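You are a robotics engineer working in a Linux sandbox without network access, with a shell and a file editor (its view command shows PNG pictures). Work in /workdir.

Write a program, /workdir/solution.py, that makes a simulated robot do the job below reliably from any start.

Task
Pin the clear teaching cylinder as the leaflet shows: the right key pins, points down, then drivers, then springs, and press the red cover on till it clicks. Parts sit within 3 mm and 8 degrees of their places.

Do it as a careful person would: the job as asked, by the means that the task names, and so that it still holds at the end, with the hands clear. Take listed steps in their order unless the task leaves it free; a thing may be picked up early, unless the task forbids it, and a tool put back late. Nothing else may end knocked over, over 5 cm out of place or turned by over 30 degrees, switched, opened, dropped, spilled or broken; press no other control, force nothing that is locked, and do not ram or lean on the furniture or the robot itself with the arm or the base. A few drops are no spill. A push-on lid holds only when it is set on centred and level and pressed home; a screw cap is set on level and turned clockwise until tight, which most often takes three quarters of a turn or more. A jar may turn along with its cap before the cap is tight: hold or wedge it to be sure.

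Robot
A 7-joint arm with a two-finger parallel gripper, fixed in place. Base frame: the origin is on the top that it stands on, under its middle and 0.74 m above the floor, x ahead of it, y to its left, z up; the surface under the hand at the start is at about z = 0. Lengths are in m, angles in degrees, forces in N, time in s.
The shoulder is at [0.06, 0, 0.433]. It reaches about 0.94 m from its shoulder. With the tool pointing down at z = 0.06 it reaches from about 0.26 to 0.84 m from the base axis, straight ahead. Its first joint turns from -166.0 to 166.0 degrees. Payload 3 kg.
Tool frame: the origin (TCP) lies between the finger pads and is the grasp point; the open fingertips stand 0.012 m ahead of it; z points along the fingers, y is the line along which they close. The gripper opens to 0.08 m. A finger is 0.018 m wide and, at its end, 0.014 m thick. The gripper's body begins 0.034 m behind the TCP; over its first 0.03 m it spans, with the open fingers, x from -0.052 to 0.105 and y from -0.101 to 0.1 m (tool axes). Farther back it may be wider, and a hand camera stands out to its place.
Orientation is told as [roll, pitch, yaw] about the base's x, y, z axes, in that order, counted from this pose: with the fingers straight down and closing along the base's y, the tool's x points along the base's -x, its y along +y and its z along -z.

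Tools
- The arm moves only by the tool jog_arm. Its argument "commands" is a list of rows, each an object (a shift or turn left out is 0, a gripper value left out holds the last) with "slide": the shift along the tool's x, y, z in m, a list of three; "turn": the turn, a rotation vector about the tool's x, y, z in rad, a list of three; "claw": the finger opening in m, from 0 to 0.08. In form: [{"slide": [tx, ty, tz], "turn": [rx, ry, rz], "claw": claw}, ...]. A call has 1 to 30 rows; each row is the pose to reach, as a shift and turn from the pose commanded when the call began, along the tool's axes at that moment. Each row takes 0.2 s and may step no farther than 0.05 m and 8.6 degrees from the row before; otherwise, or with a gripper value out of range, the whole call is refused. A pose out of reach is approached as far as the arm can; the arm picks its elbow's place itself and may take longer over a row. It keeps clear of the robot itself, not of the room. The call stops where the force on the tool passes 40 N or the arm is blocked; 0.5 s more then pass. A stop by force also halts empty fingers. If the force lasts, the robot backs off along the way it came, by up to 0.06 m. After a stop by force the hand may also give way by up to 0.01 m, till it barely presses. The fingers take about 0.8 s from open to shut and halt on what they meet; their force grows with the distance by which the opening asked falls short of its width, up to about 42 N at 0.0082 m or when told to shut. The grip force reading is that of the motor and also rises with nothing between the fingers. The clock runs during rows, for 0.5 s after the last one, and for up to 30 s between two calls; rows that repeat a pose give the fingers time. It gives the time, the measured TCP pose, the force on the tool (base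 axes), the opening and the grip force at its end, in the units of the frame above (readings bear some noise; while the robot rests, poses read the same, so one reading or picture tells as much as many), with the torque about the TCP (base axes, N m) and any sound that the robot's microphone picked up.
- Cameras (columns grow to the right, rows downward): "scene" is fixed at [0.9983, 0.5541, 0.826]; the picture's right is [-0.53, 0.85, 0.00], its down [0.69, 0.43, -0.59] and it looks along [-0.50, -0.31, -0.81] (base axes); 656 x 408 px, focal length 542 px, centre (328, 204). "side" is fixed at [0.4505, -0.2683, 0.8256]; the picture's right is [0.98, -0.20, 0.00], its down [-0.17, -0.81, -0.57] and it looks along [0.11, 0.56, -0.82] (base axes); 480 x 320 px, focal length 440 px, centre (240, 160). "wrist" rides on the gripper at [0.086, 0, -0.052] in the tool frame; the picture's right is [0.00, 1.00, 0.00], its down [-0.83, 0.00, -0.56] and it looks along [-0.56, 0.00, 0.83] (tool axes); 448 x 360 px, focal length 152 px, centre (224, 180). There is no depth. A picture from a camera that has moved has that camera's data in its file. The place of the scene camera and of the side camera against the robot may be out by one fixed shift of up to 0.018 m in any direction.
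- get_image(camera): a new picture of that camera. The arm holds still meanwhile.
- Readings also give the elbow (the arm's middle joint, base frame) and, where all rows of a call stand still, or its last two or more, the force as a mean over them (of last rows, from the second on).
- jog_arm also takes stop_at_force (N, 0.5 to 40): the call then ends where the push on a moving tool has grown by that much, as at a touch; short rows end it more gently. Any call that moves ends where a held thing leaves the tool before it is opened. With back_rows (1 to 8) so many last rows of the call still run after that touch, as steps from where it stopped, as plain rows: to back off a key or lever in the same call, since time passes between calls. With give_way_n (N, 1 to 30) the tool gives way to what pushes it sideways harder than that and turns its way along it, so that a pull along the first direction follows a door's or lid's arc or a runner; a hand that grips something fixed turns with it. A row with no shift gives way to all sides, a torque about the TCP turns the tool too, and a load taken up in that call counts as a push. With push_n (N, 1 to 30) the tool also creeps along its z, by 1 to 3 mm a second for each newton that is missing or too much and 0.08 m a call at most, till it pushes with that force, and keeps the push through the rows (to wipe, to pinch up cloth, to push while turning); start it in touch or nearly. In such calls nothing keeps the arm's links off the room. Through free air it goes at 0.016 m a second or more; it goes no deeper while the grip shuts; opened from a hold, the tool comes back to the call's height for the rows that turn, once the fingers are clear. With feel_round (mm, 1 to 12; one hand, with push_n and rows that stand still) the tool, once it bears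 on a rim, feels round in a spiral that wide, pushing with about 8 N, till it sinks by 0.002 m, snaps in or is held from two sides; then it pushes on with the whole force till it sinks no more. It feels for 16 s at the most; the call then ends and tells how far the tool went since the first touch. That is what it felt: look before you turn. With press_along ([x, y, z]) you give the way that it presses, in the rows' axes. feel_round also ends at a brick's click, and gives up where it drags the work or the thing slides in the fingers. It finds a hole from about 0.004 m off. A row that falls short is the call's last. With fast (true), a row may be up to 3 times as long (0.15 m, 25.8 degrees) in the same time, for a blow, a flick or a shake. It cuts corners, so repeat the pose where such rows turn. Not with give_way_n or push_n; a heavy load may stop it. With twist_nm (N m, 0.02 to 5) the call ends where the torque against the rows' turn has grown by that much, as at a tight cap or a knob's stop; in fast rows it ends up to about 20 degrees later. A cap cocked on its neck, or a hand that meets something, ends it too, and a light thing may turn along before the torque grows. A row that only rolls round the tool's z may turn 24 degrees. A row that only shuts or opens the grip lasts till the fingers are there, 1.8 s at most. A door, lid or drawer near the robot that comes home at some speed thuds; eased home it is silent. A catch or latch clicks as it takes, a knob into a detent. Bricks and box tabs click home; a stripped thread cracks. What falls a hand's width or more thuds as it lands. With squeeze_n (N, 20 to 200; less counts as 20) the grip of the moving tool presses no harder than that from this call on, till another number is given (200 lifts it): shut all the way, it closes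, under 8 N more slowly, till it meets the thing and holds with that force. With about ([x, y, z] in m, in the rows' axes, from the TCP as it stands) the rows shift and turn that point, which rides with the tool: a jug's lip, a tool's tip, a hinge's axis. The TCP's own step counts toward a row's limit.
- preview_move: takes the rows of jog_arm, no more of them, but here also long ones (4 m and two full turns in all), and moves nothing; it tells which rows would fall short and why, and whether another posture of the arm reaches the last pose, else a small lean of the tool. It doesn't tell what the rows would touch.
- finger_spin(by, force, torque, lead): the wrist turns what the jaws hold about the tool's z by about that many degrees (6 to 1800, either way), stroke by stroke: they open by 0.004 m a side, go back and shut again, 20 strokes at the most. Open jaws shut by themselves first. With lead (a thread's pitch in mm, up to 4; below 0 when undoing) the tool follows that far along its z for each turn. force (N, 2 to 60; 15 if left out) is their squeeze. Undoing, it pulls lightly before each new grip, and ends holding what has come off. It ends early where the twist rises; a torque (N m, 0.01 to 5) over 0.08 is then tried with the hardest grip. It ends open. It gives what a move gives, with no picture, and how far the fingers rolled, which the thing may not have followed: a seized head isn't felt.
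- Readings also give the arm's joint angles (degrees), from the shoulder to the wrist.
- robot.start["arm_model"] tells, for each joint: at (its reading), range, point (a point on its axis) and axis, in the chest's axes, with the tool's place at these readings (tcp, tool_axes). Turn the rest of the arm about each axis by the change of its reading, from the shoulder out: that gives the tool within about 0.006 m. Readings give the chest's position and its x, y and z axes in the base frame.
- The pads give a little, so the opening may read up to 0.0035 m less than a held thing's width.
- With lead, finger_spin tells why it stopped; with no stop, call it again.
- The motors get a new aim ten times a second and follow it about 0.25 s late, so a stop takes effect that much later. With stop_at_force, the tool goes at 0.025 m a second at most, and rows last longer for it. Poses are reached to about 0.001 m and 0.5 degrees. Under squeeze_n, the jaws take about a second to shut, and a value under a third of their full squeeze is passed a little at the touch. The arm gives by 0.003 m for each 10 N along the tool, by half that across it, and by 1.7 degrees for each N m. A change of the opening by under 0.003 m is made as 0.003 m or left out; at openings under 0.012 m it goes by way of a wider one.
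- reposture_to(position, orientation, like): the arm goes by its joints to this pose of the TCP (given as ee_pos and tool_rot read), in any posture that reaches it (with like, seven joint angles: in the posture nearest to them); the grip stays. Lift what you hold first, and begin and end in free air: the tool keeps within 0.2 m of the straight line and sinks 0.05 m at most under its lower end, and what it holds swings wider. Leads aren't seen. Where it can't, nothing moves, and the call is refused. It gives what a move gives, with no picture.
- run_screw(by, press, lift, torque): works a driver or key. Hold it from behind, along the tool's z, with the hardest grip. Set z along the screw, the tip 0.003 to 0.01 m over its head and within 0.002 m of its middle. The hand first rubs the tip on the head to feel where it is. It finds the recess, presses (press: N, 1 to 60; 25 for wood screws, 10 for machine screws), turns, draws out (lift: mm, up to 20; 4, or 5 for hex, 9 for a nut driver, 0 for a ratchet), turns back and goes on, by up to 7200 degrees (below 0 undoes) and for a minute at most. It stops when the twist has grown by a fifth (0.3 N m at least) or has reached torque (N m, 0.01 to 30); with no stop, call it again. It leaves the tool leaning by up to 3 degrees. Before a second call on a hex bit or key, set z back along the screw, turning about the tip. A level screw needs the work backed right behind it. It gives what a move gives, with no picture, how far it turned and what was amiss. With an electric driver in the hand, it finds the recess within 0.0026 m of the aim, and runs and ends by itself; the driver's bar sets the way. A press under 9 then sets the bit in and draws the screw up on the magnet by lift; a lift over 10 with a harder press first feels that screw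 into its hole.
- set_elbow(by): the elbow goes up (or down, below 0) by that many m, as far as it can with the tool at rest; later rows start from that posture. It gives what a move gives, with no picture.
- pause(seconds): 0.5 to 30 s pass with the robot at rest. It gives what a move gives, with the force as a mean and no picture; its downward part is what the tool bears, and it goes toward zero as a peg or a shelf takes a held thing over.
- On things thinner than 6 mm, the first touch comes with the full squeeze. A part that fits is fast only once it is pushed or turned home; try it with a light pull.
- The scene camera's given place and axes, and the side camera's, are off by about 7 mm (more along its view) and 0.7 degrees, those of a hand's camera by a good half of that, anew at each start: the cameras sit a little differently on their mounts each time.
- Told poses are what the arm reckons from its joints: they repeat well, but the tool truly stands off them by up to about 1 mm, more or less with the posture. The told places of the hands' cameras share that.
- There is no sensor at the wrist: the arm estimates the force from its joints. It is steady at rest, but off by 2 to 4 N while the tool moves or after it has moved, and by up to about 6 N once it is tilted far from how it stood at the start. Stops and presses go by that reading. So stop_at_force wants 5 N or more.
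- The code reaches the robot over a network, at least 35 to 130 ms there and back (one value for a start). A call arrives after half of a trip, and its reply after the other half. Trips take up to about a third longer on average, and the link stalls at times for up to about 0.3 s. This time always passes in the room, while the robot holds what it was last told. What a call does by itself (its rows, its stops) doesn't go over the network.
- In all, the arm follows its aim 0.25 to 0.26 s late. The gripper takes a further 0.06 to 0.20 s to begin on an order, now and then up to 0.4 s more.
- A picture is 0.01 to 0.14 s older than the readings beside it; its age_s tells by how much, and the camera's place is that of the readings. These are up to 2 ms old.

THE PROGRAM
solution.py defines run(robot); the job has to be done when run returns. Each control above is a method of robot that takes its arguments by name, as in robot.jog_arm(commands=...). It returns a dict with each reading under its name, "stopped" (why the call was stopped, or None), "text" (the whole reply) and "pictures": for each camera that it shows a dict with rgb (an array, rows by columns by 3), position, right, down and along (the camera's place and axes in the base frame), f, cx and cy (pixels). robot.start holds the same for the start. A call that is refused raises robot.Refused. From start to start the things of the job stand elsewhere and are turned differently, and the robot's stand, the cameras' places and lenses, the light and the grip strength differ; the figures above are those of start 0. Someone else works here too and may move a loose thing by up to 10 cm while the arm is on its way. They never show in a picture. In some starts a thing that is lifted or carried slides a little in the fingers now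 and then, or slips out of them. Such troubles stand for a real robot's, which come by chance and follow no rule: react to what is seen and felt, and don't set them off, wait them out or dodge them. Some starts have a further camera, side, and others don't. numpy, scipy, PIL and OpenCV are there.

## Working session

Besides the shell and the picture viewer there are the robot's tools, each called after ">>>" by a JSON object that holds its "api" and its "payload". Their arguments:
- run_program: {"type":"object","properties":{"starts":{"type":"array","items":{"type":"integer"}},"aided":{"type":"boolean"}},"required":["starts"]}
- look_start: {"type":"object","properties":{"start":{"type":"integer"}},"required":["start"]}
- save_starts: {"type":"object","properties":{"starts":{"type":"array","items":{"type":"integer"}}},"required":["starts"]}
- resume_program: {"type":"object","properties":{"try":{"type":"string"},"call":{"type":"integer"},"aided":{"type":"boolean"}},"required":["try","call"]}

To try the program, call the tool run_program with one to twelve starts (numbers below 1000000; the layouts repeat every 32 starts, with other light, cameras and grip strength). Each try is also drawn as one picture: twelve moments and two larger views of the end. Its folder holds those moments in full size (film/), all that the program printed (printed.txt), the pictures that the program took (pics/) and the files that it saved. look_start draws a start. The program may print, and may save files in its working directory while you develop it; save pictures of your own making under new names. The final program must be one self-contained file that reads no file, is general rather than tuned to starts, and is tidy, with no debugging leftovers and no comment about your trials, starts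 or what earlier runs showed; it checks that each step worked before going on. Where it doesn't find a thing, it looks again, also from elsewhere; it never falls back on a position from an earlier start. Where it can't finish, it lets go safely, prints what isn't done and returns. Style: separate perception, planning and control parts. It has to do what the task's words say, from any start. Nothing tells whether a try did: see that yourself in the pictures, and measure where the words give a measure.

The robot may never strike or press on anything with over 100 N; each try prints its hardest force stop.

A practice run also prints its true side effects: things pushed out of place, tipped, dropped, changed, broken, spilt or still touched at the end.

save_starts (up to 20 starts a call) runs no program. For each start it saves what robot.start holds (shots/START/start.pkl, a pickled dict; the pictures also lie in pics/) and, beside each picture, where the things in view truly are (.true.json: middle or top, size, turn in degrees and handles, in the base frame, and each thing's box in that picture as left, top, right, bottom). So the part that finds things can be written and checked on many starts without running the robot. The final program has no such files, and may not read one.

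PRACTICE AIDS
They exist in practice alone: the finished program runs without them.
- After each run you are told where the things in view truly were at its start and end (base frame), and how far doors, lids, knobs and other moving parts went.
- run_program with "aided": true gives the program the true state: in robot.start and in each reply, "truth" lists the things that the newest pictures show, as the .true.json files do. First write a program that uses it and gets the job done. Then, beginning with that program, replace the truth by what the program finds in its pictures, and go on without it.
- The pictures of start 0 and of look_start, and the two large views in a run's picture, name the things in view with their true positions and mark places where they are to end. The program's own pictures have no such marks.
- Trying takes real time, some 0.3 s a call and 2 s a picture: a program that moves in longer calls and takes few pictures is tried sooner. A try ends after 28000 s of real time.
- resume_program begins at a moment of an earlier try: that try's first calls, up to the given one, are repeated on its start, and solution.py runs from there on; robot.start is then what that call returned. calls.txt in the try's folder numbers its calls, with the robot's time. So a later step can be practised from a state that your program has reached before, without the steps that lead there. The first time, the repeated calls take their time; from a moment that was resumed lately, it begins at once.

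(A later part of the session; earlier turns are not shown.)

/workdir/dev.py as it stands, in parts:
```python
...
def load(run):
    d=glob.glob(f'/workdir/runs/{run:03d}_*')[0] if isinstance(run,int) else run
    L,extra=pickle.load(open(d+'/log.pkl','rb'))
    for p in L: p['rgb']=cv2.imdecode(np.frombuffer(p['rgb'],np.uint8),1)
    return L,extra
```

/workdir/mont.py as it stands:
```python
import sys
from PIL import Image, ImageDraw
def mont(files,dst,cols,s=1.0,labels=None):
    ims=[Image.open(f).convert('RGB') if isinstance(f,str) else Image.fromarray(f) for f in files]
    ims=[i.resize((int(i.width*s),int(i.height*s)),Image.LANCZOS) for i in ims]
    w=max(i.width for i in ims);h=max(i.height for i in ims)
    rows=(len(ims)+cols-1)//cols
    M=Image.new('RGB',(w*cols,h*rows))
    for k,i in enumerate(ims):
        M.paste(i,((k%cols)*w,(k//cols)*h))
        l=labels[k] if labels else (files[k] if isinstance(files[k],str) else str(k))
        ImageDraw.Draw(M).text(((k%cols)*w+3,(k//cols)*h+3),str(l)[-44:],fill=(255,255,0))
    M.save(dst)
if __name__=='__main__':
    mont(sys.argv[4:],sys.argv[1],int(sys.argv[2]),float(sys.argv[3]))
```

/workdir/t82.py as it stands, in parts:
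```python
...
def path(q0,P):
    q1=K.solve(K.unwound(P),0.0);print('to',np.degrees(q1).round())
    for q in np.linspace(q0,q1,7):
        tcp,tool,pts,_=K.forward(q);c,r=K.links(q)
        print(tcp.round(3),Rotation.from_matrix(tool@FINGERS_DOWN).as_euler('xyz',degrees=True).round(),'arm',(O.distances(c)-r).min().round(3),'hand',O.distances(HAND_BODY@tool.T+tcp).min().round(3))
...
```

>>> {"api": "run_program", "payload": {"starts": [248,249,250,251,252,253,254,255,256,257,258,259]}}

```text
start 248: the program ran to its end; ended at 585 s after 370 calls; force stops 2, the hardest at 40 N; side effects: none; picture: runs/061_start248/film.png
truly, at the start (base frame, m): green key pin middle [0.268, 0.531, 0.018], turned 88.0 degrees; brass driver pin middle [0.291, 0.274, 0.015], turned 109.0 degrees; pin spring middle [0.271, 0.683, 0.012], turned -135.0 degrees; red key pin middle [0.265, 0.443, 0.015], turned 88.0 degrees; brass driver pin middle [0.251, 0.261, 0.015], turned 109.0 degrees; pin spring middle [0.263, 0.603, 0.016], turned 81.0 degrees; purple key pin middle [0.386, 0.553, 0.017], turned 2.0 degrees; brass driver pin middle [0.212, 0.247, 0.015], turned 109.0 degrees; pin spring middle [0.222, 0.609, 0.016], turned 81.0 degrees; yellow key pin middle [0.267, 0.487, 0.017], turned 88.0 degrees; brass driver pin middle [0.172, 0.234, 0.015], turned 109.0 degrees; pin spring middle [0.18, 0.615, 0.016], turned 81.0 degrees; blue key pin middle [0.385, 0.399, 0.016], turned -127.0 degrees; brass driver pin middle [0.132, 0.22, 0.015], turned 109.0 degrees; pin spring middle [0.066, 0.483, 0.012], turned 72.0 degrees; red spring cover middle [0.093, 0.701, 0.008], turned 177.0 degrees
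truly, at the end (base frame, m): green key pin middle [0.166, 0.423, 0.067], turned 90.0 degrees; brass driver pin middle [0.166, 0.506, 0.092], turned 27.0 degrees; pin spring middle [0.165, 0.423, 0.115], turned -57.0 degrees; red key pin middle [0.165, 0.444, 0.07], turned 94.0 degrees; brass driver pin middle [0.165, 0.444, 0.092], turned -152.0 degrees; pin spring middle [0.165, 0.465, 0.115], turned 168.0 degrees; purple key pin middle [0.165, 0.465, 0.064], turned 93.0 degrees; brass driver pin middle [0.165, 0.465, 0.092], turned 34.0 degrees; yellow key pin middle [0.166, 0.486, 0.069], turned 87.0 degrees; brass driver pin middle [0.165, 0.485, 0.092], turned -163.0 degrees; pin spring middle [0.165, 0.443, 0.115], turned 130.0 degrees; blue key pin middle [0.165, 0.507, 0.066], turned -35.0 degrees; brass driver pin middle [0.166, 0.423, 0.092], turned -129.0 degrees; pin spring middle [0.165, 0.485, 0.115], turned 80.0 degrees; red spring cover middle [0.165, 0.465, 0.128], turned 90.0 degrees; teaching cylinder middle [0.165, 0.444, 0.064], turned 90.0 degrees
Done: the key pins, drivers and springs are in, and the cover has clicked.

start 249: the program ran to its end; ended at 591 s after 363 calls; force stops 0; side effects: none; picture: runs/061_start249/film.png
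truly, at the start (base frame, m): green key pin middle [0.527, 0.3, 0.018], turned 44.0 degrees; brass driver pin middle [0.442, 0.068, 0.015], turned 47.0 degrees; pin spring middle [0.705, 0.316, 0.012], turned 37.0 degrees; red key pin middle [0.463, 0.239, 0.015], turned 44.0 degrees; brass driver pin middle [0.411, 0.097, 0.015], turned 47.0 degrees; pin spring middle [0.638, 0.502, 0.012], turned -172.0 degrees; purple key pin middle [0.619, 0.216, 0.017], turned -82.0 degrees; brass driver pin middle [0.381, 0.126, 0.015], turned 47.0 degrees; pin spring middle [0.592, 0.406, 0.016], turned 48.0 degrees; yellow key pin middle [0.495, 0.27, 0.017], turned 44.0 degrees; brass driver pin middle [0.35, 0.155, 0.015], turned 47.0 degrees; pin spring middle [0.618, 0.457, 0.012], turned -137.0 degrees; blue key pin middle [0.551, 0.144, 0.016], turned -57.0 degrees; brass driver pin middle [0.297, 0.25, 0.011], turned 105.0 degrees; pin spring middle [0.479, 0.48, 0.012], turned 179.0 degrees; red spring cover middle [0.737, 0.455, 0.008], turned -21.0 degrees
truly, at the end (base frame, m): green key pin middle [0.411, 0.315, 0.067], turned 56.0 degrees; brass driver pin middle [0.426, 0.33, 0.092], turned 146.0 degrees; pin spring middle [0.44, 0.346, 0.115], turned 119.0 degrees; red key pin middle [0.425, 0.33, 0.07], turned 43.0 degrees; brass driver pin middle [0.47, 0.375, 0.092], turned 141.0 degrees; pin spring middle [0.41, 0.315, 0.115], turned -104.0 degrees; purple key pin middle [0.441, 0.346, 0.064], turned 7.0 degrees; brass driver pin middle [0.44, 0.346, 0.092], turned 126.0 degrees; pin spring middle [0.471, 0.375, 0.115], turned 124.0 degrees; yellow key pin middle [0.455, 0.36, 0.069], turned 38.0 degrees; brass driver pin middle [0.455, 0.359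, 0.092], turned 119.0 degrees; pin spring middle [0.456, 0.36, 0.115], turned -70.0 degrees; blue key pin middle [0.47, 0.375, 0.066], turned 34.0 degrees; brass driver pin middle [0.411, 0.315, 0.092], turned 79.0 degrees; red spring cover middle [0.441, 0.345, 0.129], turned 45.0 degrees; teaching cylinder middle [0.425, 0.33, 0.064], turned 45.0 degrees
Done: the key pins, drivers and springs are in, and the cover has clicked.

start 250: the program ran to its end; ended at 584 s after 367 calls; force stops 0; side effects: none; picture: runs/061_start250/film.png
truly, at the start (base frame, m): green key pin middle [0.579, 0.305, 0.014], turned 124.0 degrees; brass driver pin middle [0.422, -0.02, 0.015], turned 31.0 degrees; pin spring middle [0.661, 0.294, 0.016], turned 45.0 degrees; red key pin middle [0.485, 0.169, 0.015], turned 41.0 degrees; brass driver pin middle [0.4, 0.016, 0.015], turned 31.0 degrees; pin spring middle [0.632, 0.324, 0.016], turned 45.0 degrees; purple key pin middle [0.571, 0.081, 0.017], turned -179.0 degrees; brass driver pin middle [0.379, 0.052, 0.015], turned 31.0 degrees; pin spring middle [0.602, 0.354, 0.016], turned 45.0 degrees; yellow key pin middle [0.518, 0.197, 0.017], turned 41.0 degrees; brass driver pin middle [0.357, 0.088, 0.015], turned 31.0 degrees; pin spring middle [0.547, 0.345, 0.012], turned -114.0 degrees; blue key pin middle [0.525, 0.05, 0.016], turned -3.0 degrees; brass driver pin middle [0.336, 0.124, 0.015], turned 31.0 degrees; pin spring middle [0.364, 0.344, 0.012], turned -6.0 degrees; red spring cover middle [0.631, 0.484, 0.008], turned 132.0 degrees
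truly, at the end (base frame, m): green key pin middle [0.415, 0.251, 0.067], turned 122.0 degrees; brass driver pin middle [0.414, 0.25, 0.092], turned -34.0 degrees; pin spring middle [0.429, 0.266, 0.115], turned 127.0 degrees; red key pin middle [0.429, 0.265, 0.07], turned 53.0 degrees; brass driver pin middle [0.474, 0.31, 0.092], turned -44.0 degrees; pin spring middle [0.414, 0.251, 0.115], turned 124.0 degrees; purple key pin middle [0.444, 0.28, 0.064], turned -80.0 degrees; brass driver pin middle [0.459, 0.295, 0.092], turned 127.0 degrees; pin spring middle [0.444, 0.281, 0.115], turned 120.0 degrees; yellow key pin middle [0.459, 0.295, 0.069], turned 36.0 degrees; brass driver pin middle [0.43, 0.266, 0.092], turned 124.0 degrees; pin spring middle [0.474, 0.309, 0.115], turned -47.0 degrees; blue key pin middle [0.474, 0.31, 0.066], turned 101.0 degrees; brass driver pin middle [0.444, 0.28, 0.092], turned 127.0 degrees; pin spring middle [0.459, 0.295, 0.115], turned -25.0 degrees; red spring cover middle [0.444, 0.28, 0.128], turned 45.0 degrees
Done: the key pins, drivers and springs are in, and the cover has clicked.

start 251: the program ran to its end; ended at 737 s after 447 calls; force stops 0; side effects: none; picture: runs/061_start251/film.png
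truly, at the start (base frame, m): green key pin middle [0.638, 0.309, 0.018], turned 41.0 degrees; brass driver pin middle [0.465, 0.065, 0.015], turned 28.0 degrees; pin spring middle [0.738, 0.281, 0.012], turned 56.0 degrees; red key pin middle [0.571, 0.252, 0.015], turned 41.0 degrees; brass driver pin middle [0.445, 0.102, 0.015], turned 28.0 degrees; pin spring middle [0.766, 0.431, 0.012], turned -165.0 degrees; purple key pin middle [0.62, 0.228, 0.021], turned 41.0 degrees; brass driver pin middle [0.425, 0.139, 0.015], turned 28.0 degrees; pin spring middle [0.641, 0.381, 0.012], turned 147.0 degrees; yellow key pin middle [0.604, 0.281, 0.017], turned 41.0 degrees; brass driver pin middle [0.406, 0.177, 0.015], turned 28.0 degrees; pin spring middle [0.639, 0.443, 0.016], turned 45.0 degrees; blue key pin middle [0.578, 0.105, 0.016], turned 126.0 degrees; brass driver pin middle [0.386, 0.214, 0.015], turned 28.0 degrees; pin spring middle [0.431, 0.508, 0.012], turned 85.0 degrees; red spring cover middle [0.671, 0.56, 0.008], turned 135.0 degrees
truly, at the end (base frame, m): green key pin middle [0.487, 0.324, 0.067], turned 56.0 degrees; brass driver pin middle [0.531, 0.368, 0.092], turned 124.0 degrees; pin spring middle [0.546, 0.384, 0.115], turned 138.0 degrees; red key pin middle [0.501, 0.338, 0.07], turned 56.0 degrees; brass driver pin middle [0.516, 0.353, 0.092], turned 129.0 degrees; pin spring middle [0.487, 0.323, 0.115], turned -75.0 degrees; purple key pin middle [0.516, 0.353, 0.064], turned 127.0 degrees; brass driver pin middle [0.486, 0.323, 0.092], turned 101.0 degrees; pin spring middle [0.531, 0.369, 0.115], turned -119.0 degrees; yellow key pin middle [0.531, 0.368, 0.069], turned 53.0 degrees; brass driver pin middle [0.546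, 0.384, 0.092], turned 93.0 degrees; pin spring middle [0.501, 0.338, 0.115], turned -26.0 degrees; blue key pin middle [0.546, 0.384, 0.066], turned -105.0 degrees; brass driver pin middle [0.501, 0.339, 0.092], turned 81.0 degrees; pin spring middle [0.516, 0.353, 0.115], turned 100.0 degrees; red spring cover middle [0.516, 0.354, 0.129], turned 45.0 degrees
Done: the key pins, drivers and springs are in, and the cover has clicked.

start 252: the program ran to its end; ended at 682 s after 416 calls; force stops 1, the hardest at 40 N; side effects: none; picture: runs/061_start252/film.png
truly, at the start (base frame, m): green key pin middle [0.553, 0.246, 0.018], turned 45.0 degrees; brass driver pin middle [0.31, 0.033, 0.015], turned 22.0 degrees; pin spring middle [0.708, 0.242, 0.012], turned -174.0 degrees; red key pin middle [0.49, 0.184, 0.015], turned 45.0 degrees; brass driver pin middle [0.295, 0.072, 0.015], turned 22.0 degrees; pin spring middle [0.68, 0.413, 0.012], turned -164.0 degrees; purple key pin middle [0.541, 0.164, 0.021], turned 45.0 degrees; brass driver pin middle [0.279, 0.111, 0.015], turned 22.0 degrees; pin spring middle [0.601, 0.321, 0.016], turned 38.0 degrees; yellow key pin middle [0.521, 0.215, 0.017], turned 45.0 degrees; brass driver pin middle [0.263, 0.15, 0.015], turned 22.0 degrees; pin spring middle [0.61, 0.404, 0.012], turned -37.0 degrees; blue key pin middle [0.57, 0.111, 0.016], turned -38.0 degrees; brass driver pin middle [0.248, 0.189, 0.015], turned 22.0 degrees; pin spring middle [0.497, 0.435, 0.012], turned -65.0 degrees; red spring cover middle [0.728, 0.51, 0.008], turned 62.0 degrees
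truly, at the end (base frame, m): green key pin middle [0.413, 0.251, 0.067], turned 45.0 degrees; pin spring middle [0.428, 0.266, 0.115], turned -76.0 degrees; pin spring middle [0.414, 0.251, 0.115], turned -89.0 degrees; purple key pin middle [0.443, 0.281, 0.064], turned 111.0 degrees; pin spring middle [0.458, 0.295, 0.115], turned 121.0 degrees; pin spring middle [0.443, 0.281, 0.115], turned 30.0 degrees; blue key pin middle [0.472, 0.31, 0.066], turned 56.0 degrees; pin spring middle [0.473, 0.311, 0.115], turned -5.0 degrees; red spring cover middle [0.443, 0.281, 0.129], turned 45.0 degrees; teaching cylinder middle [0.428, 0.266, 0.064], turned 45.0 degrees; orange key pin middle [0.458, 0.153, 0.014], turned 45.0 degrees; pink key pin middle [0.571, 0.194, 0.023], turned 45.0 degrees; numbered pin rack middle [0.525, 0.178, 0.006], turned 45.0 degrees; spring rack middle [0.601, 0.321, 0.006], turned 38.0 degrees; leaflet middle [0.325, 0.524, 0.133], turned 63.0 degrees; driver rack middle [0.279, 0.11, 0.006], turned 22.0 degrees
Done: the key pins, drivers and springs are in, and the cover has clicked.

start 253: the program ran to its end; ended at 781 s after 455 calls; force stops 1, the hardest at 40 N; side effects: none; picture: runs/061_start253/film.png
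truly, at the start (base frame, m): green key pin middle [0.618, -0.321, 0.018], turned 0.0 degrees; brass driver pin middle [0.398, -0.412, 0.015], turned 8.0 degrees; pin spring middle [0.729, -0.439, 0.012], turned 162.0 degrees; red key pin middle [0.53, -0.321, 0.015], turned 0.0 degrees; brass driver pin middle [0.392, -0.37, 0.015], turned 8.0 degrees; pin spring middle [0.711, -0.316, 0.016], turned 2.0 degrees; purple key pin middle [0.609, -0.434, 0.017], turned -24.0 degrees; brass driver pin middle [0.386, -0.329, 0.015], turned 8.0 degrees; pin spring middle [0.665, -0.271, 0.007], turned -103.0 degrees; yellow key pin middle [0.574, -0.321, 0.017], turned 0.0 degrees; brass driver pin middle [0.381, -0.287, 0.015], turned 8.0 degrees; pin spring middle [0.673, -0.25, 0.007], turned -64.0 degrees; blue key pin middle [0.528, -0.427, 0.016], turned 145.0 degrees; brass driver pin middle [0.375, -0.245, 0.015], turned 8.0 degrees; pin spring middle [0.706, -0.19, 0.016], turned 2.0 degrees; red spring cover middle [0.817, -0.26, 0.008], turned 74.0 degrees
truly, at the end (base frame, m): green key pin middle [0.52, -0.216, 0.067], turned 0.0 degrees; brass driver pin middle [0.521, -0.216, 0.092], turned -59.0 degrees; red key pin middle [0.541, -0.215, 0.07], turned 1.0 degrees; brass driver pin middle [0.604, -0.215, 0.092], turned -62.0 degrees; purple key pin middle [0.563, -0.215, 0.064], turned -105.0 degrees; brass driver pin middle [0.542, -0.216, 0.092], turned 98.0 degrees; pin spring middle [0.584, -0.216, 0.115], turned 152.0 degrees; yellow key pin middle [0.583, -0.215, 0.069], turned 0.0 degrees; brass driver pin middle [0.583, -0.216, 0.092], turned 105.0 degrees; blue key pin middle [0.604, -0.215, 0.066], turned 70.0 degrees; brass driver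 pin middle [0.563, -0.215, 0.092], turned -67.0 degrees; red spring cover middle [0.562, -0.215, 0.128], turned -1.0 degrees; teaching cylinder middle [0.542, -0.215, 0.064], turned 0.0 degrees; orange key pin middle [0.486, -0.321, 0.014], turned 0.0 degrees; pink key pin middle [0.596, -0.371, 0.023], turned 0.0 degrees; numbered pin rack middle [0.552, -0.35, 0.006], turned 0.0 degrees
Done: the key pins, drivers and springs are in, and the cover has clicked.

start 254: the program ran to its end; ended at 561 s after 354 calls; force stops 2, the hardest at 40 N; side effects: none; picture: runs/061_start254/film.png
truly, at the start (base frame, m): green key pin middle [0.581, 0.288, 0.018], turned 45.0 degrees; brass driver pin middle [0.399, 0.091, 0.015], turned 31.0 degrees; pin spring middle [0.723, 0.269, 0.012], turned -38.0 degrees; red key pin middle [0.52, 0.225, 0.015], turned 45.0 degrees; brass driver pin middle [0.378, 0.128, 0.015], turned 31.0 degrees; pin spring middle [0.659, 0.356, 0.016], turned 44.0 degrees; purple key pin middle [0.638, 0.18, 0.017], turned -139.0 degrees; brass driver pin middle [0.357, 0.164, 0.015], turned 31.0 degrees; pin spring middle [0.623, 0.336, 0.012], turned -66.0 degrees; yellow key pin middle [0.551, 0.257, 0.017], turned 45.0 degrees; brass driver pin middle [0.335, 0.2, 0.015], turned 31.0 degrees; pin spring middle [0.601, 0.417, 0.016], turned 44.0 degrees; blue key pin middle [0.478, 0.072, 0.016], turned 168.0 degrees; brass driver pin middle [0.266, 0.272, 0.011], turned -69.0 degrees; pin spring middle [0.572, 0.447, 0.016], turned 44.0 degrees; red spring cover middle [0.744, 0.381, 0.008], turned 132.0 degrees
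truly, at the end (base frame, m): green key pin middle [0.45, 0.288, 0.067], turned 45.0 degrees; brass driver pin middle [0.48, 0.318, 0.092], turned 115.0 degrees; pin spring middle [0.451, 0.288, 0.115], turned 44.0 degrees; red key pin middle [0.466, 0.303, 0.07], turned 59.0 degrees; brass driver pin middle [0.496, 0.333, 0.092], turned 122.0 degrees; pin spring middle [0.466, 0.303, 0.115], turned 121.0 degrees; purple key pin middle [0.481, 0.318, 0.064], turned -51.0 degrees; brass driver pin middle [0.511, 0.348, 0.092], turned -42.0 degrees; pin spring middle [0.495, 0.333, 0.115], turned 31.0 degrees; yellow key pin middle [0.496, 0.333, 0.069], turned 46.0 degrees; brass driver pin middle [0.465, 0.303, 0.092], turned 103.0 degrees; pin spring middle [0.481, 0.318, 0.115], turned -37.0 degrees; blue key pin middle [0.51, 0.347, 0.066], turned -99.0 degrees; brass driver pin middle [0.451, 0.289, 0.092], turned -12.0 degrees; pin spring middle [0.511, 0.348, 0.115], turned 84.0 degrees; red spring cover middle [0.48, 0.318, 0.128], turned 45.0 degrees
Done: the key pins, drivers and springs are in, and the cover has clicked.

start 255: the program ran to its end; ended at 648 s after 409 calls; force stops 3, the hardest at 40 N; side effects: none; picture: runs/061_start255/film.png
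truly, at the start (base frame, m): green key pin middle [0.547, 0.24, 0.018], turned 46.0 degrees; brass driver pin middle [0.384, -0.003, 0.015], turned 29.0 degrees; pin spring middle [0.646, 0.381, 0.012], turned -129.0 degrees; red key pin middle [0.486, 0.176, 0.015], turned 46.0 degrees; brass driver pin middle [0.363, 0.034, 0.015], turned 29.0 degrees; pin spring middle [0.609, 0.26, 0.007], turned 131.0 degrees; purple key pin middle [0.537, 0.158, 0.021], turned 46.0 degrees; brass driver pin middle [0.343, 0.07, 0.015], turned 29.0 degrees; pin spring middle [0.555, 0.316, 0.007], turned 128.0 degrees; yellow key pin middle [0.516, 0.208, 0.017], turned 46.0 degrees; brass driver pin middle [0.323, 0.107, 0.015], turned 29.0 degrees; pin spring middle [0.568, 0.373, 0.016], turned 45.0 degrees; blue key pin middle [0.534, 0.076, 0.016], turned -94.0 degrees; brass driver pin middle [0.288, 0.241, 0.011], turned -147.0 degrees; pin spring middle [0.4, 0.413, 0.012], turned -40.0 degrees; red spring cover middle [0.618, 0.472, 0.008], turned 94.0 degrees
truly, at the end (base frame, m): green key pin middle [0.415, 0.251, 0.067], turned 29.0 degrees; brass driver pin middle [0.474, 0.312, 0.092], turned -45.0 degrees; pin spring middle [0.415, 0.252, 0.115], turned -58.0 degrees; red key pin middle [0.43, 0.267, 0.07], turned 48.0 degrees; brass driver pin middle [0.459, 0.297, 0.092], turned -43.0 degrees; pin spring middle [0.444, 0.281, 0.115], turned -62.0 degrees; purple key pin middle [0.445, 0.282, 0.064], turned 100.0 degrees; brass driver pin middle [0.429, 0.267, 0.092], turned -50.0 degrees; pin spring middle [0.459, 0.297, 0.115], turned -60.0 degrees; yellow key pin middle [0.459, 0.297, 0.069], turned -169.0 degrees; brass driver pin middle [0.444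, 0.281, 0.092], turned 124.0 degrees; pin spring middle [0.473, 0.312, 0.115], turned 104.0 degrees; blue key pin middle [0.474, 0.312, 0.066], turned 6.0 degrees; brass driver pin middle [0.415, 0.252, 0.092], turned 147.0 degrees; pin spring middle [0.43, 0.267, 0.115], turned -60.0 degrees; red spring cover middle [0.445, 0.282, 0.129], turned 46.0 degrees
Done: the key pins, drivers and springs are in, and the cover has clicked.

start 256: the program ran to its end; ended at 616 s after 373 calls; force stops 1, the hardest at 40 N; side effects: none; picture: runs/061_start256/film.png
truly, at the start (base frame, m): green key pin middle [0.558, 0.313, 0.018], turned 45.0 degrees; brass driver pin middle [0.33, 0.094, 0.015], turned 20.0 degrees; pin spring middle [0.684, 0.303, 0.012], turned 45.0 degrees; red key pin middle [0.496, 0.251, 0.015], turned 45.0 degrees; brass driver pin middle [0.316, 0.133, 0.015], turned 20.0 degrees; pin spring middle [0.637, 0.242, 0.012], turned 179.0 degrees; purple key pin middle [0.53, 0.118, 0.017], turned 90.0 degrees; brass driver pin middle [0.302, 0.173, 0.015], turned 20.0 degrees; pin spring middle [0.594, 0.425, 0.016], turned 42.0 degrees; yellow key pin middle [0.527, 0.282, 0.017], turned 45.0 degrees; brass driver pin middle [0.288, 0.212, 0.015], turned 20.0 degrees; pin spring middle [0.563, 0.393, 0.012], turned -92.0 degrees; blue key pin middle [0.562, 0.153, 0.016], turned -22.0 degrees; brass driver pin middle [0.273, 0.252, 0.015], turned 20.0 degrees; pin spring middle [0.485, 0.511, 0.012], turned -103.0 degrees; red spring cover middle [0.629, 0.53, 0.008], turned 116.0 degrees
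truly, at the end (base frame, m): green key pin middle [0.415, 0.32, 0.067], turned 43.0 degrees; brass driver pin middle [0.43, 0.334, 0.092], turned 130.0 degrees; red key pin middle [0.43, 0.334, 0.07], turned 43.0 degrees; brass driver pin middle [0.46, 0.364, 0.092], turned 103.0 degrees; pin spring middle [0.43, 0.334, 0.115], turned 143.0 degrees; purple key pin middle [0.445, 0.349, 0.064], turned 180.0 degrees; brass driver pin middle [0.445, 0.349, 0.092], turned 103.0 degrees; pin spring middle [0.46, 0.364, 0.115], turned 118.0 degrees; yellow key pin middle [0.46, 0.364, 0.069], turned 44.0 degrees; brass driver pin middle [0.474, 0.378, 0.092], turned 82.0 degrees; pin spring middle [0.474, 0.379, 0.115], turned -8.0 degrees; blue key pin middle [0.475, 0.378, 0.066], turned 70.0 degrees; brass driver pin middle [0.415, 0.32, 0.092], turned -35.0 degrees; red spring cover middle [0.445, 0.349, 0.128], turned 45.0 degrees; teaching cylinder middle [0.43, 0.334, 0.064], turned 45.0 degrees; orange key pin middle [0.464, 0.22, 0.014], turned 45.0 degrees
Done: the key pins, drivers and springs are in, and the cover has clicked.

start 257: the program ran to its end; ended at 617 s after 377 calls; force stops 1, the hardest at 40 N; side effects: none; picture: runs/061_start257/film.png
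truly, at the start (base frame, m): green key pin middle [0.616, -0.323, 0.018], turned 0.0 degrees; brass driver pin middle [0.338, -0.368, 0.015], turned -16.0 degrees; pin spring middle [0.613, -0.441, 0.012], turned 24.0 degrees; red key pin middle [0.528, -0.323, 0.015], turned 0.0 degrees; brass driver pin middle [0.349, -0.327, 0.015], turned -16.0 degrees; pin spring middle [0.723, -0.386, 0.016], turned 1.0 degrees; purple key pin middle [0.567, -0.438, 0.017], turned -107.0 degrees; brass driver pin middle [0.361, -0.287, 0.015], turned -16.0 degrees; pin spring middle [0.722, -0.344, 0.016], turned 1.0 degrees; yellow key pin middle [0.572, -0.323, 0.017], turned 0.0 degrees; brass driver pin middle [0.372, -0.246, 0.015], turned -16.0 degrees; pin spring middle [0.721, -0.302, 0.016], turned 1.0 degrees; blue key pin middle [0.454, -0.414, 0.016], turned 135.0 degrees; brass driver pin middle [0.383, -0.206, 0.015], turned -16.0 degrees; pin spring middle [0.734, -0.161, 0.012], turned -85.0 degrees; red spring cover middle [0.847, -0.27, 0.008], turned 158.0 degrees
truly, at the end (base frame, m): green key pin middle [0.519, -0.214, 0.067], turned 15.0 degrees; brass driver pin middle [0.603, -0.212, 0.092], turned -57.0 degrees; pin spring middle [0.604, -0.212, 0.115], turned -44.0 degrees; red key pin middle [0.54, -0.213, 0.07], turned 3.0 degrees; brass driver pin middle [0.541, -0.213, 0.092], turned -53.0 degrees; pin spring middle [0.561, -0.213, 0.115], turned 93.0 degrees; purple key pin middle [0.561, -0.213, 0.064], turned 169.0 degrees; brass driver pin middle [0.52, -0.214, 0.092], turned -89.0 degrees; pin spring middle [0.54, -0.213, 0.115], turned 93.0 degrees; yellow key pin middle [0.582, -0.212, 0.069], turned 1.0 degrees; brass driver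 pin middle [0.582, -0.213, 0.092], turned -98.0 degrees; pin spring middle [0.582, -0.212, 0.115], turned 85.0 degrees; blue key pin middle [0.603, -0.212, 0.066], turned 62.0 degrees; brass driver pin middle [0.561, -0.213, 0.092], turned -61.0 degrees; pin spring middle [0.52, -0.214, 0.115], turned -45.0 degrees; red spring cover middle [0.561, -0.213, 0.128], turned -179.0 degrees
Done: the key pins, drivers and springs are in, and the cover has clicked.

start 258: the program ran to its end; ended at 641 s after 400 calls; force stops 4, the hardest at 40 N; side effects: none; picture: runs/061_start258/film.png
truly, at the start (base frame, m): green key pin middle [0.273, 0.566, 0.018], turned 90.0 degrees; brass driver pin middle [0.319, 0.278, 0.015], turned 86.0 degrees; pin spring middle [0.275, 0.663, 0.016], turned 85.0 degrees; red key pin middle [0.273, 0.478, 0.015], turned 90.0 degrees; brass driver pin middle [0.277, 0.282, 0.015], turned 86.0 degrees; pin spring middle [0.273, 0.615, 0.012], turned 157.0 degrees; purple key pin middle [0.37, 0.559, 0.017], turned -106.0 degrees; brass driver pin middle [0.235, 0.285, 0.015], turned 86.0 degrees; pin spring middle [0.192, 0.67, 0.016], turned 85.0 degrees; yellow key pin middle [0.273, 0.522, 0.017], turned 90.0 degrees; brass driver pin middle [0.193, 0.288, 0.015], turned 86.0 degrees; pin spring middle [0.15, 0.673, 0.016], turned 85.0 degrees; blue key pin middle [0.308, 0.377, 0.016], turned 43.0 degrees; brass driver pin middle [0.045, 0.327, 0.011], turned 170.0 degrees; pin spring middle [0.065, 0.481, 0.012], turned 120.0 degrees; red spring cover middle [0.159, 0.764, 0.008], turned 149.0 degrees
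truly, at the end (base frame, m): green key pin middle [0.165, 0.471, 0.067], turned 92.0 degrees; brass driver pin middle [0.164, 0.533, 0.092], turned 11.0 degrees; pin spring middle [0.165, 0.47, 0.115], turned 165.0 degrees; red key pin middle [0.165, 0.491, 0.07], turned 90.0 degrees; brass driver pin middle [0.165, 0.471, 0.092], turned -165.0 degrees; pin spring middle [0.165, 0.554, 0.115], turned 81.0 degrees; purple key pin middle [0.165, 0.513, 0.064], turned -4.0 degrees; brass driver pin middle [0.165, 0.513, 0.092], turned 169.0 degrees; pin spring middle [0.165, 0.491, 0.115], turned 135.0 degrees; yellow key pin middle [0.165, 0.533, 0.069], turned 92.0 degrees; brass driver pin middle [0.165, 0.491, 0.092], turned 168.0 degrees; pin spring middle [0.164, 0.513, 0.115], turned 128.0 degrees; blue key pin middle [0.165, 0.554, 0.066], turned 149.0 degrees; brass driver pin middle [0.165, 0.555, 0.092], turned 170.0 degrees; pin spring middle [0.165, 0.533, 0.115], turned 105.0 degrees; red spring cover middle [0.165, 0.512, 0.128], turned 90.0 degrees
Done: the key pins, drivers and springs are in, and the cover has clicked.

start 259: the program ran to its end; ended at 885 s after 523 calls; force stops 1, the hardest at 40 N; side effects: none; picture: runs/061_start259/film.png
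truly, at the start (base frame, m): green key pin middle [0.555, 0.324, 0.018], turned 47.0 degrees; brass driver pin middle [0.384, 0.113, 0.015], turned 46.0 degrees; pin spring middle [0.643, 0.243, 0.012], turned -102.0 degrees; red key pin middle [0.495, 0.26, 0.015], turned 47.0 degrees; brass driver pin middle [0.354, 0.142, 0.015], turned 46.0 degrees; pin spring middle [0.625, 0.327, 0.012], turned -96.0 degrees; purple key pin middle [0.554, 0.175, 0.017], turned -71.0 degrees; brass driver pin middle [0.324, 0.171, 0.015], turned 46.0 degrees; pin spring middle [0.611, 0.413, 0.016], turned 49.0 degrees; yellow key pin middle [0.525, 0.292, 0.017], turned 47.0 degrees; brass driver pin middle [0.293, 0.2, 0.015], turned 46.0 degrees; pin spring middle [0.58, 0.441, 0.016], turned 49.0 degrees; blue key pin middle [0.434, 0.077, 0.016], turned -71.0 degrees; brass driver pin middle [0.241, 0.322, 0.011], turned 16.0 degrees; pin spring middle [0.377, 0.478, 0.012], turned 49.0 degrees; red spring cover middle [0.708, 0.441, 0.008], turned 144.0 degrees
truly, at the end (base frame, m): green key pin middle [0.415, 0.319, 0.067], turned 58.0 degrees; brass driver pin middle [0.474, 0.38, 0.092], turned 141.0 degrees; pin spring middle [0.445, 0.35, 0.115], turned 0.0 degrees; red key pin middle [0.43, 0.334, 0.07], turned 53.0 degrees; brass driver pin middle [0.415, 0.319, 0.092], turned 124.0 degrees; pin spring middle [0.473, 0.38, 0.115], turned 1.0 degrees; purple key pin middle [0.444, 0.35, 0.064], turned 15.0 degrees; brass driver pin middle [0.459, 0.365, 0.092], turned 58.0 degrees; pin spring middle [0.458, 0.365, 0.115], turned 120.0 degrees; yellow key pin middle [0.459, 0.365, 0.069], turned 57.0 degrees; brass driver pin middle [0.444, 0.35, 0.092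], turned -14.0 degrees; pin spring middle [0.415, 0.319, 0.115], turned 123.0 degrees; blue key pin middle [0.474, 0.38, 0.066], turned 34.0 degrees; brass driver pin middle [0.43, 0.335, 0.092], turned 43.0 degrees; pin spring middle [0.43, 0.335, 0.115], turned 92.0 degrees; red spring cover middle [0.444, 0.35, 0.128], turned -134.0 degrees
Done: the key pins, drivers and springs are in, and the cover has clicked.
```

```bash
cd /workdir; cmp solution.py final_c.py && echo same; python3 ver.py 061; cp v/a.png v/ver061.png; python3 - <<'E'
import glob,re,json,os,numpy as np
for d in sorted(glob.glob('/workdir/runs/061_start*')):
    P=sorted(glob.glob(d+'/pics/*_wrist.json'),key=lambda f:int(os.path.basename(f).split('_')[0]))
    C=[json.load(open(f)) for f in P];N=[int(os.path.basename(f).split('_')[0]) for f in P]
    hi=[abs(c['along'][2]+.83)<.02 and c['position'][2]>.24 for c in C]
    runs=[];i=0
    while i<len(C):
        j=i
        while j<len(C) and hi[j]: j+=1
        if j-i>=6: runs.append((N[i-2] if i>1 else 0,N[i-1] if i else 0,N[i],N[j-1],j-i))
        i=j+1
    print(d[-3:],len(C),runs)
print(C[5].keys())
E
head -3 runs/061_start259/calls.txt; grep -il "thud\|slip" runs/061_start*/calls.txt runs/061_start*/printed.txt
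```

```text
same
248 84 [(0, 0, 0, 58, 17)]
249 84 [(0, 0, 0, 57, 17)]
250 84 [(0, 0, 0, 50, 16)]
251 102 [(0, 0, 0, 55, 17), (138, 142, 155, 180, 10)]
252 98 [(0, 0, 0, 59, 17), (367, 374, 377, 400, 9)]
253 100 [(0, 0, 0, 53, 16), (337, 342, 350, 376, 10)]
254 81 [(0, 0, 0, 61, 17)]
255 95 [(0, 0, 0, 57, 17), (115, 118, 129, 151, 9)]
256 86 [(0, 0, 0, 52, 16)]
257 84 [(0, 0, 0, 56, 16)]
258 93 [(0, 0, 0, 57, 16), (253, 258, 265, 289, 9)]
259 125 [(0, 0, 0, 56, 17), (199, 204, 214, 235, 9), (289, 292, 298, 324, 11), (364, 368, 377, 399, 10)]
dict_keys(['position', 'right', 'down', 'along', 'f', 'cx', 'cy', 'age_s'])
1 1.0 s jog_arm
2 6.9 s jog_arm
3 7.0 s get_image
```

View /workdir/v/ver061.png

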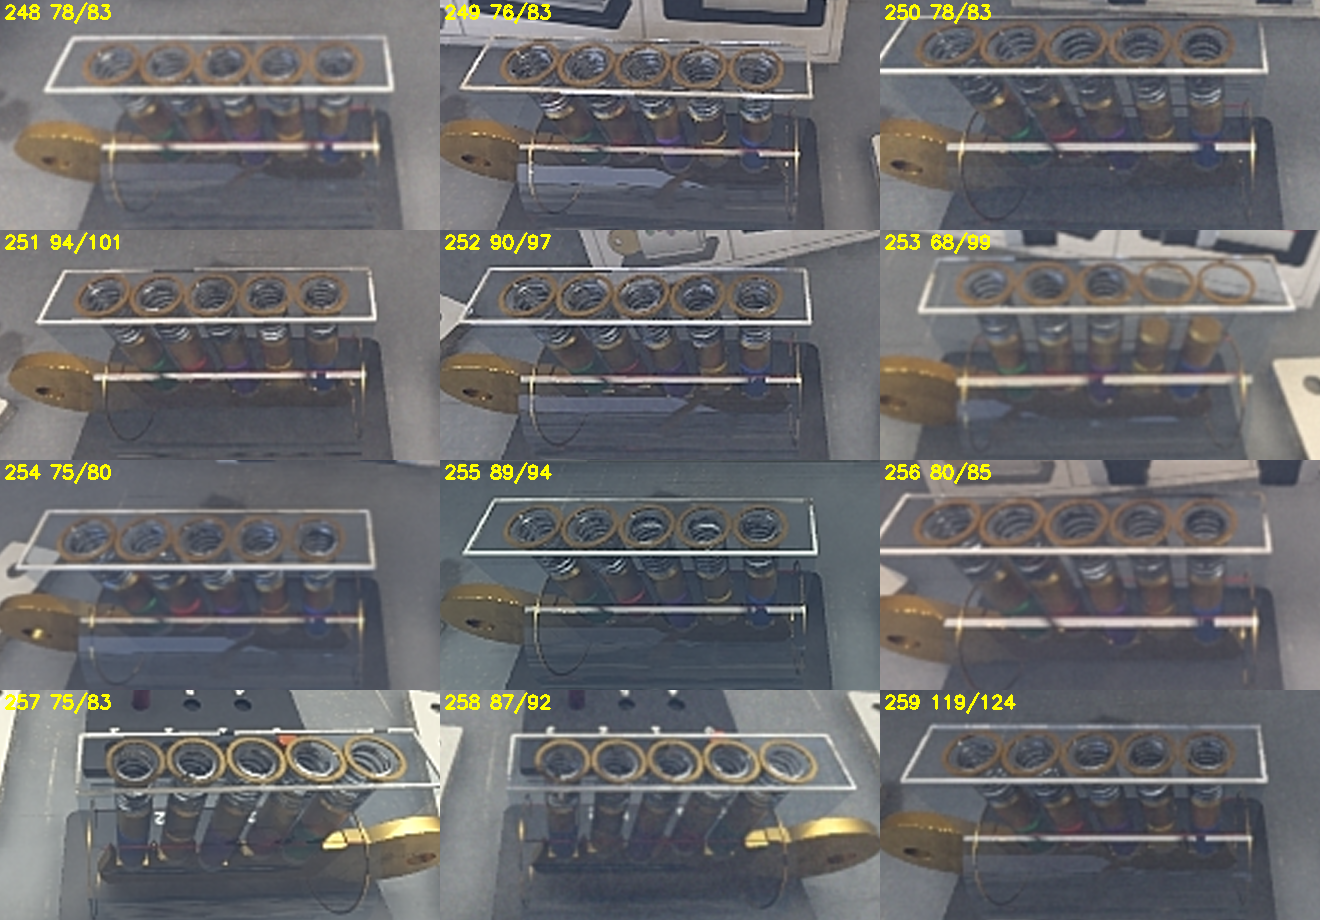

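```bash
cd /workdir; python3 - <<'E'
import glob,os
from mont import mont
def pics(s): return sorted(glob.glob(f'runs/061_start{s}/pics/*_wrist.png'),key=lambda f:int(os.path.basename(f).split('_')[0]))
n=lambda f:int(os.path.basename(f).split('_')[0])
P=pics(253)[-12:];mont(P,'v/a.png',4,.74,[str(n(f)) for f in P])
F=[];Lb=[]
for s,k in ((251,142),(252,374),(253,342),(255,118),(258,258),(259,204),(259,292),(259,368)):
    P=pics(s);i=[n(f) for f in P].index(k)
    for f in P[i-1:i+1]: F.append(f);Lb.append(f'{s} {n(f)}')
mont(F,'v/b.png',4,.74,Lb)
E
for a in "251 118 138" "252 336 352" "253 300 322" "255 100 118" "258 228 246" "259 178 196" "259 258 272" "259 328 346"; do set -- $a; echo "== $1: $(awk -v a=$2 -v b=$3 '$1>=a&&$1<=b{printf "%s:%s%s ",$1,$2,($4=="get_image"?"P":"")}' runs/061_start$1/calls.txt)"; done
```

```text
== 251: 118:207.6 119:209.0 120:209.1P 121:212.2 122:213.6 123:215.7 124:217.1 125:217.8 126:218.8 127:219.8 128:223.2 129:224.3 130:225.4 131:225.4P 132:228.6 133:229.8 134:229.8P 135:231.8 136:231.9P 137:233.7 138:233.8P 
== 252: 336:543.6P 337:545.5 338:545.6P 339:547.6 340:548.8 341:548.8P 342:550.1 343:552.6 344:554.4 345:554.5P 346:556.5 347:556.5P 348:558.5 349:558.6P 350:560.7 351:560.8P 352:564.6 
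== 253: 300:490.2 301:491.5 302:492.9 303:492.9P 304:496.0 305:498.1 306:499.9 307:500.8 308:502.3 309:505.3 310:506.3 311:506.3P 312:509.4 313:510.6 314:511.8 315:511.8P 316:513.8 317:513.8P 318:515.8 319:515.9P 320:517.4 321:518.6 322:518.6P 
== 255: 100:181.2 101:182.4 102:184.4 103:185.3 104:186.1 105:187.3 106:188.3 107:191.2 108:191.4P 109:193.4 110:193.5P 111:195.5 112:195.6P 113:198.2 114:199.8 115:199.9P 116:201.9 117:202.0P 118:204.2 
== 258: 228:362.4 229:365.1 230:366.3 231:366.3P 232:368.7 233:368.7P 234:370.7 235:371.9 236:371.9P 237:374.5 238:375.8 239:375.8P 240:377.8 241:377.8P 242:379.8 243:379.8P 244:383.4 245:384.3 246:385.4 
== 259: 178:308.3 179:309.3 180:310.3 181:311.7 182:315.1 183:315.1P 184:317.4 185:317.4P 186:319.5 187:319.6P 188:322.2 189:323.9 190:324.0P 191:326.0 192:326.1P 193:328.1 194:328.2P 195:331.0 196:331.1P 
== 259: 258:441.5 259:442.6 260:444.9 261:445.0P 262:446.4 263:446.5P 264:447.7 265:447.8P 266:449.2 267:449.3P 268:450.9 269:451.0P 270:452.4 271:453.6 272:453.7P 
== 259: 328:580.1 329:581.1 330:582.4 331:583.2 332:584.4 333:585.6 334:589.3 335:589.4P 336:591.1 337:591.2P 338:593.2 339:593.3P 340:595.3 341:595.4P 342:597.2 343:597.3P 344:598.9 345:599.0P 346:600.6 
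```

View /workdir/v/a.png

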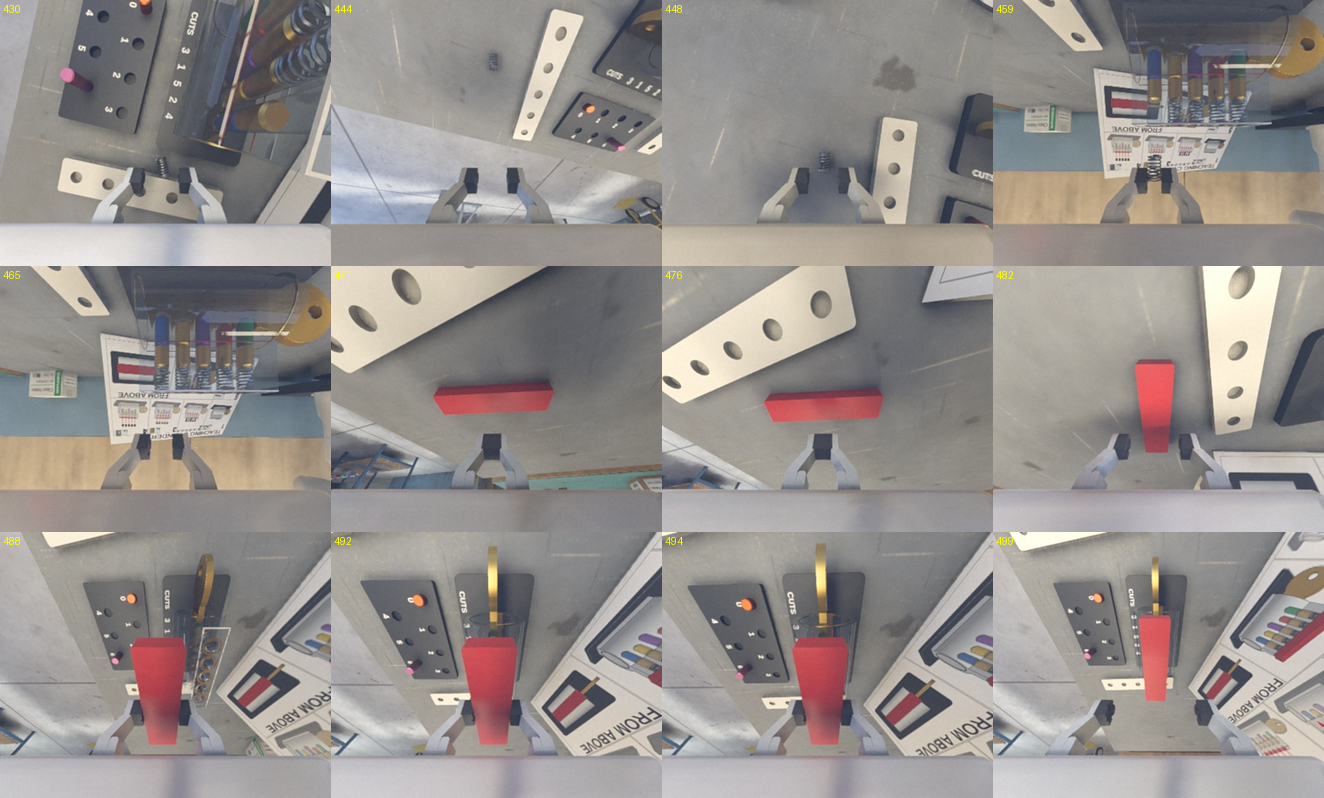

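View /workdir/v/b.png

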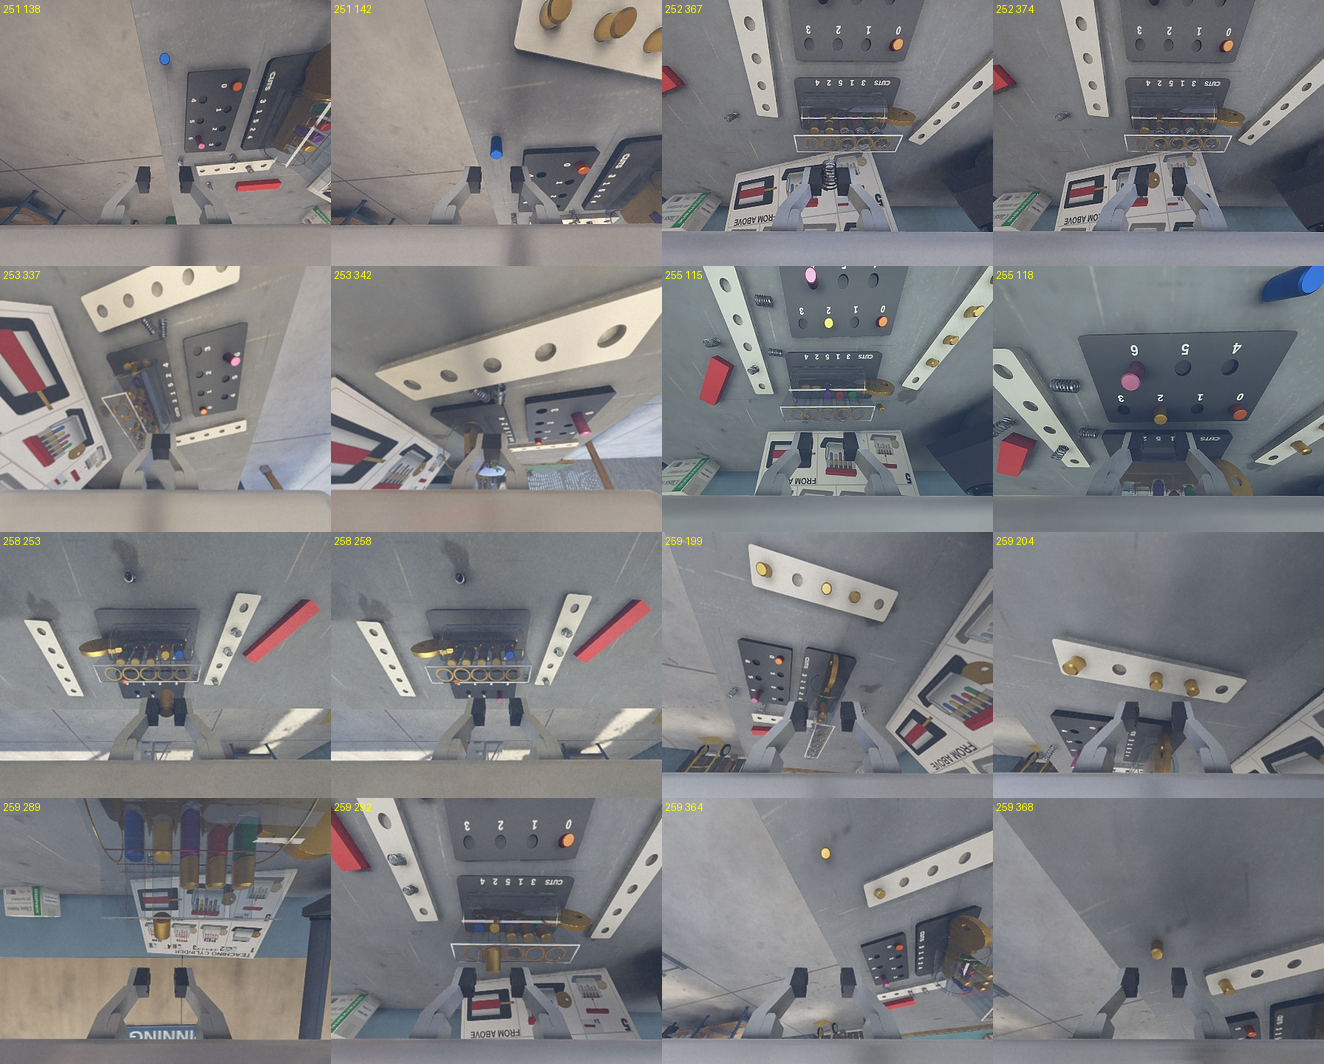

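```bash
cd /workdir; python3 - <<'E'
import glob,os
from mont import mont
def pics(s): return sorted(glob.glob(f'runs/061_start{s}/pics/*_wrist.png'),key=lambda f:int(os.path.basename(f).split('_')[0]))
n=lambda f:int(os.path.basename(f).split('_')[0])
F=[];Lb=[]
for s,k in ((251,180),(252,400),(255,151),(258,289),(259,235),(259,399)):
    P=pics(s);i=[n(f) for f in P].index(k)
    for f in P[i:i+3]: F.append(f);Lb.append(f'{s} {n(f)}')
mont(F,'v/b.png',6,.66,Lb)
E
```

```text
(no output)
```

View /workdir/v/b.png

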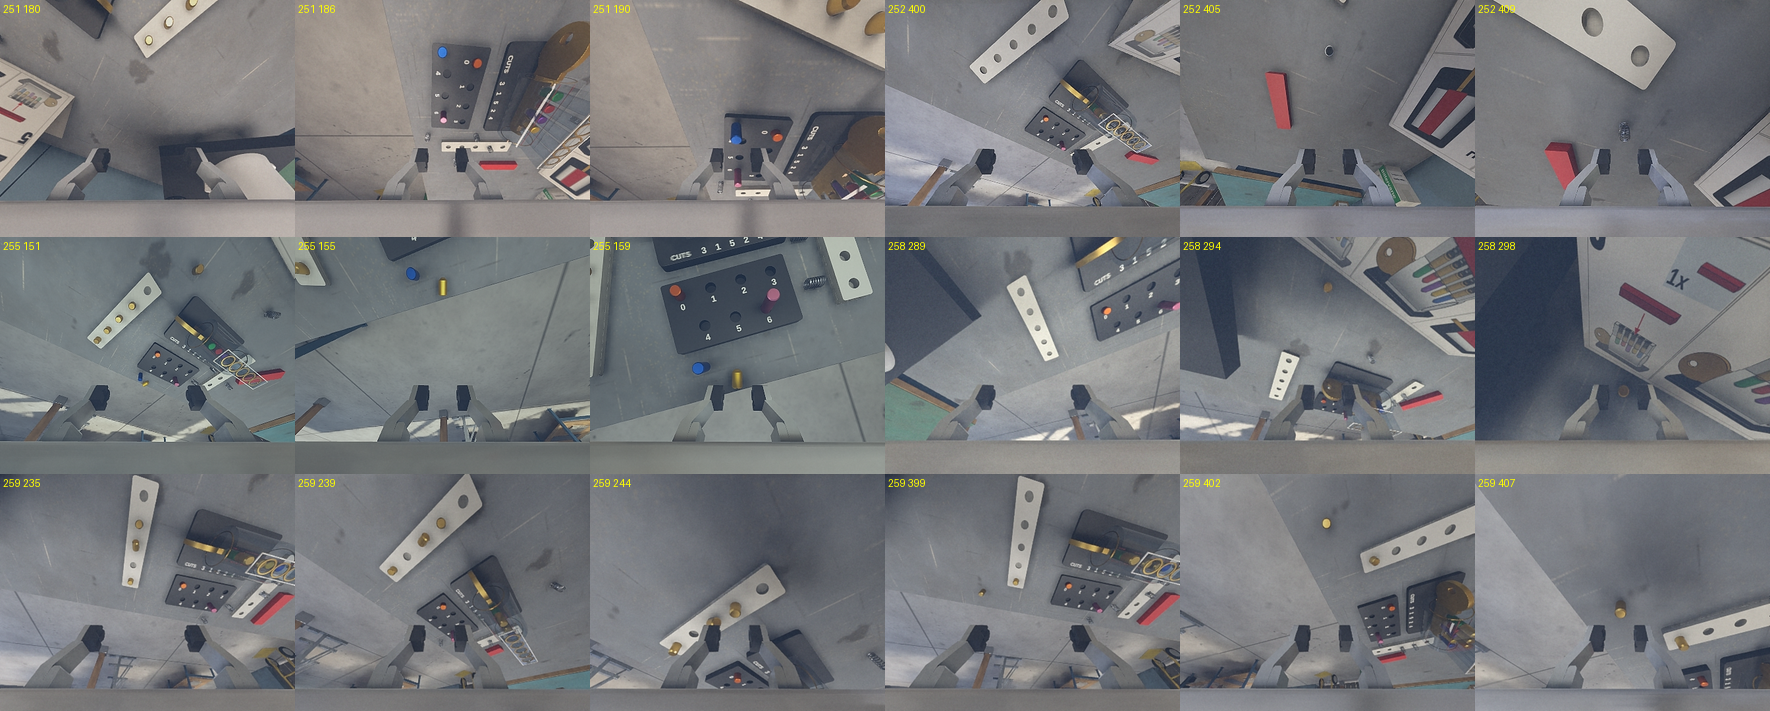

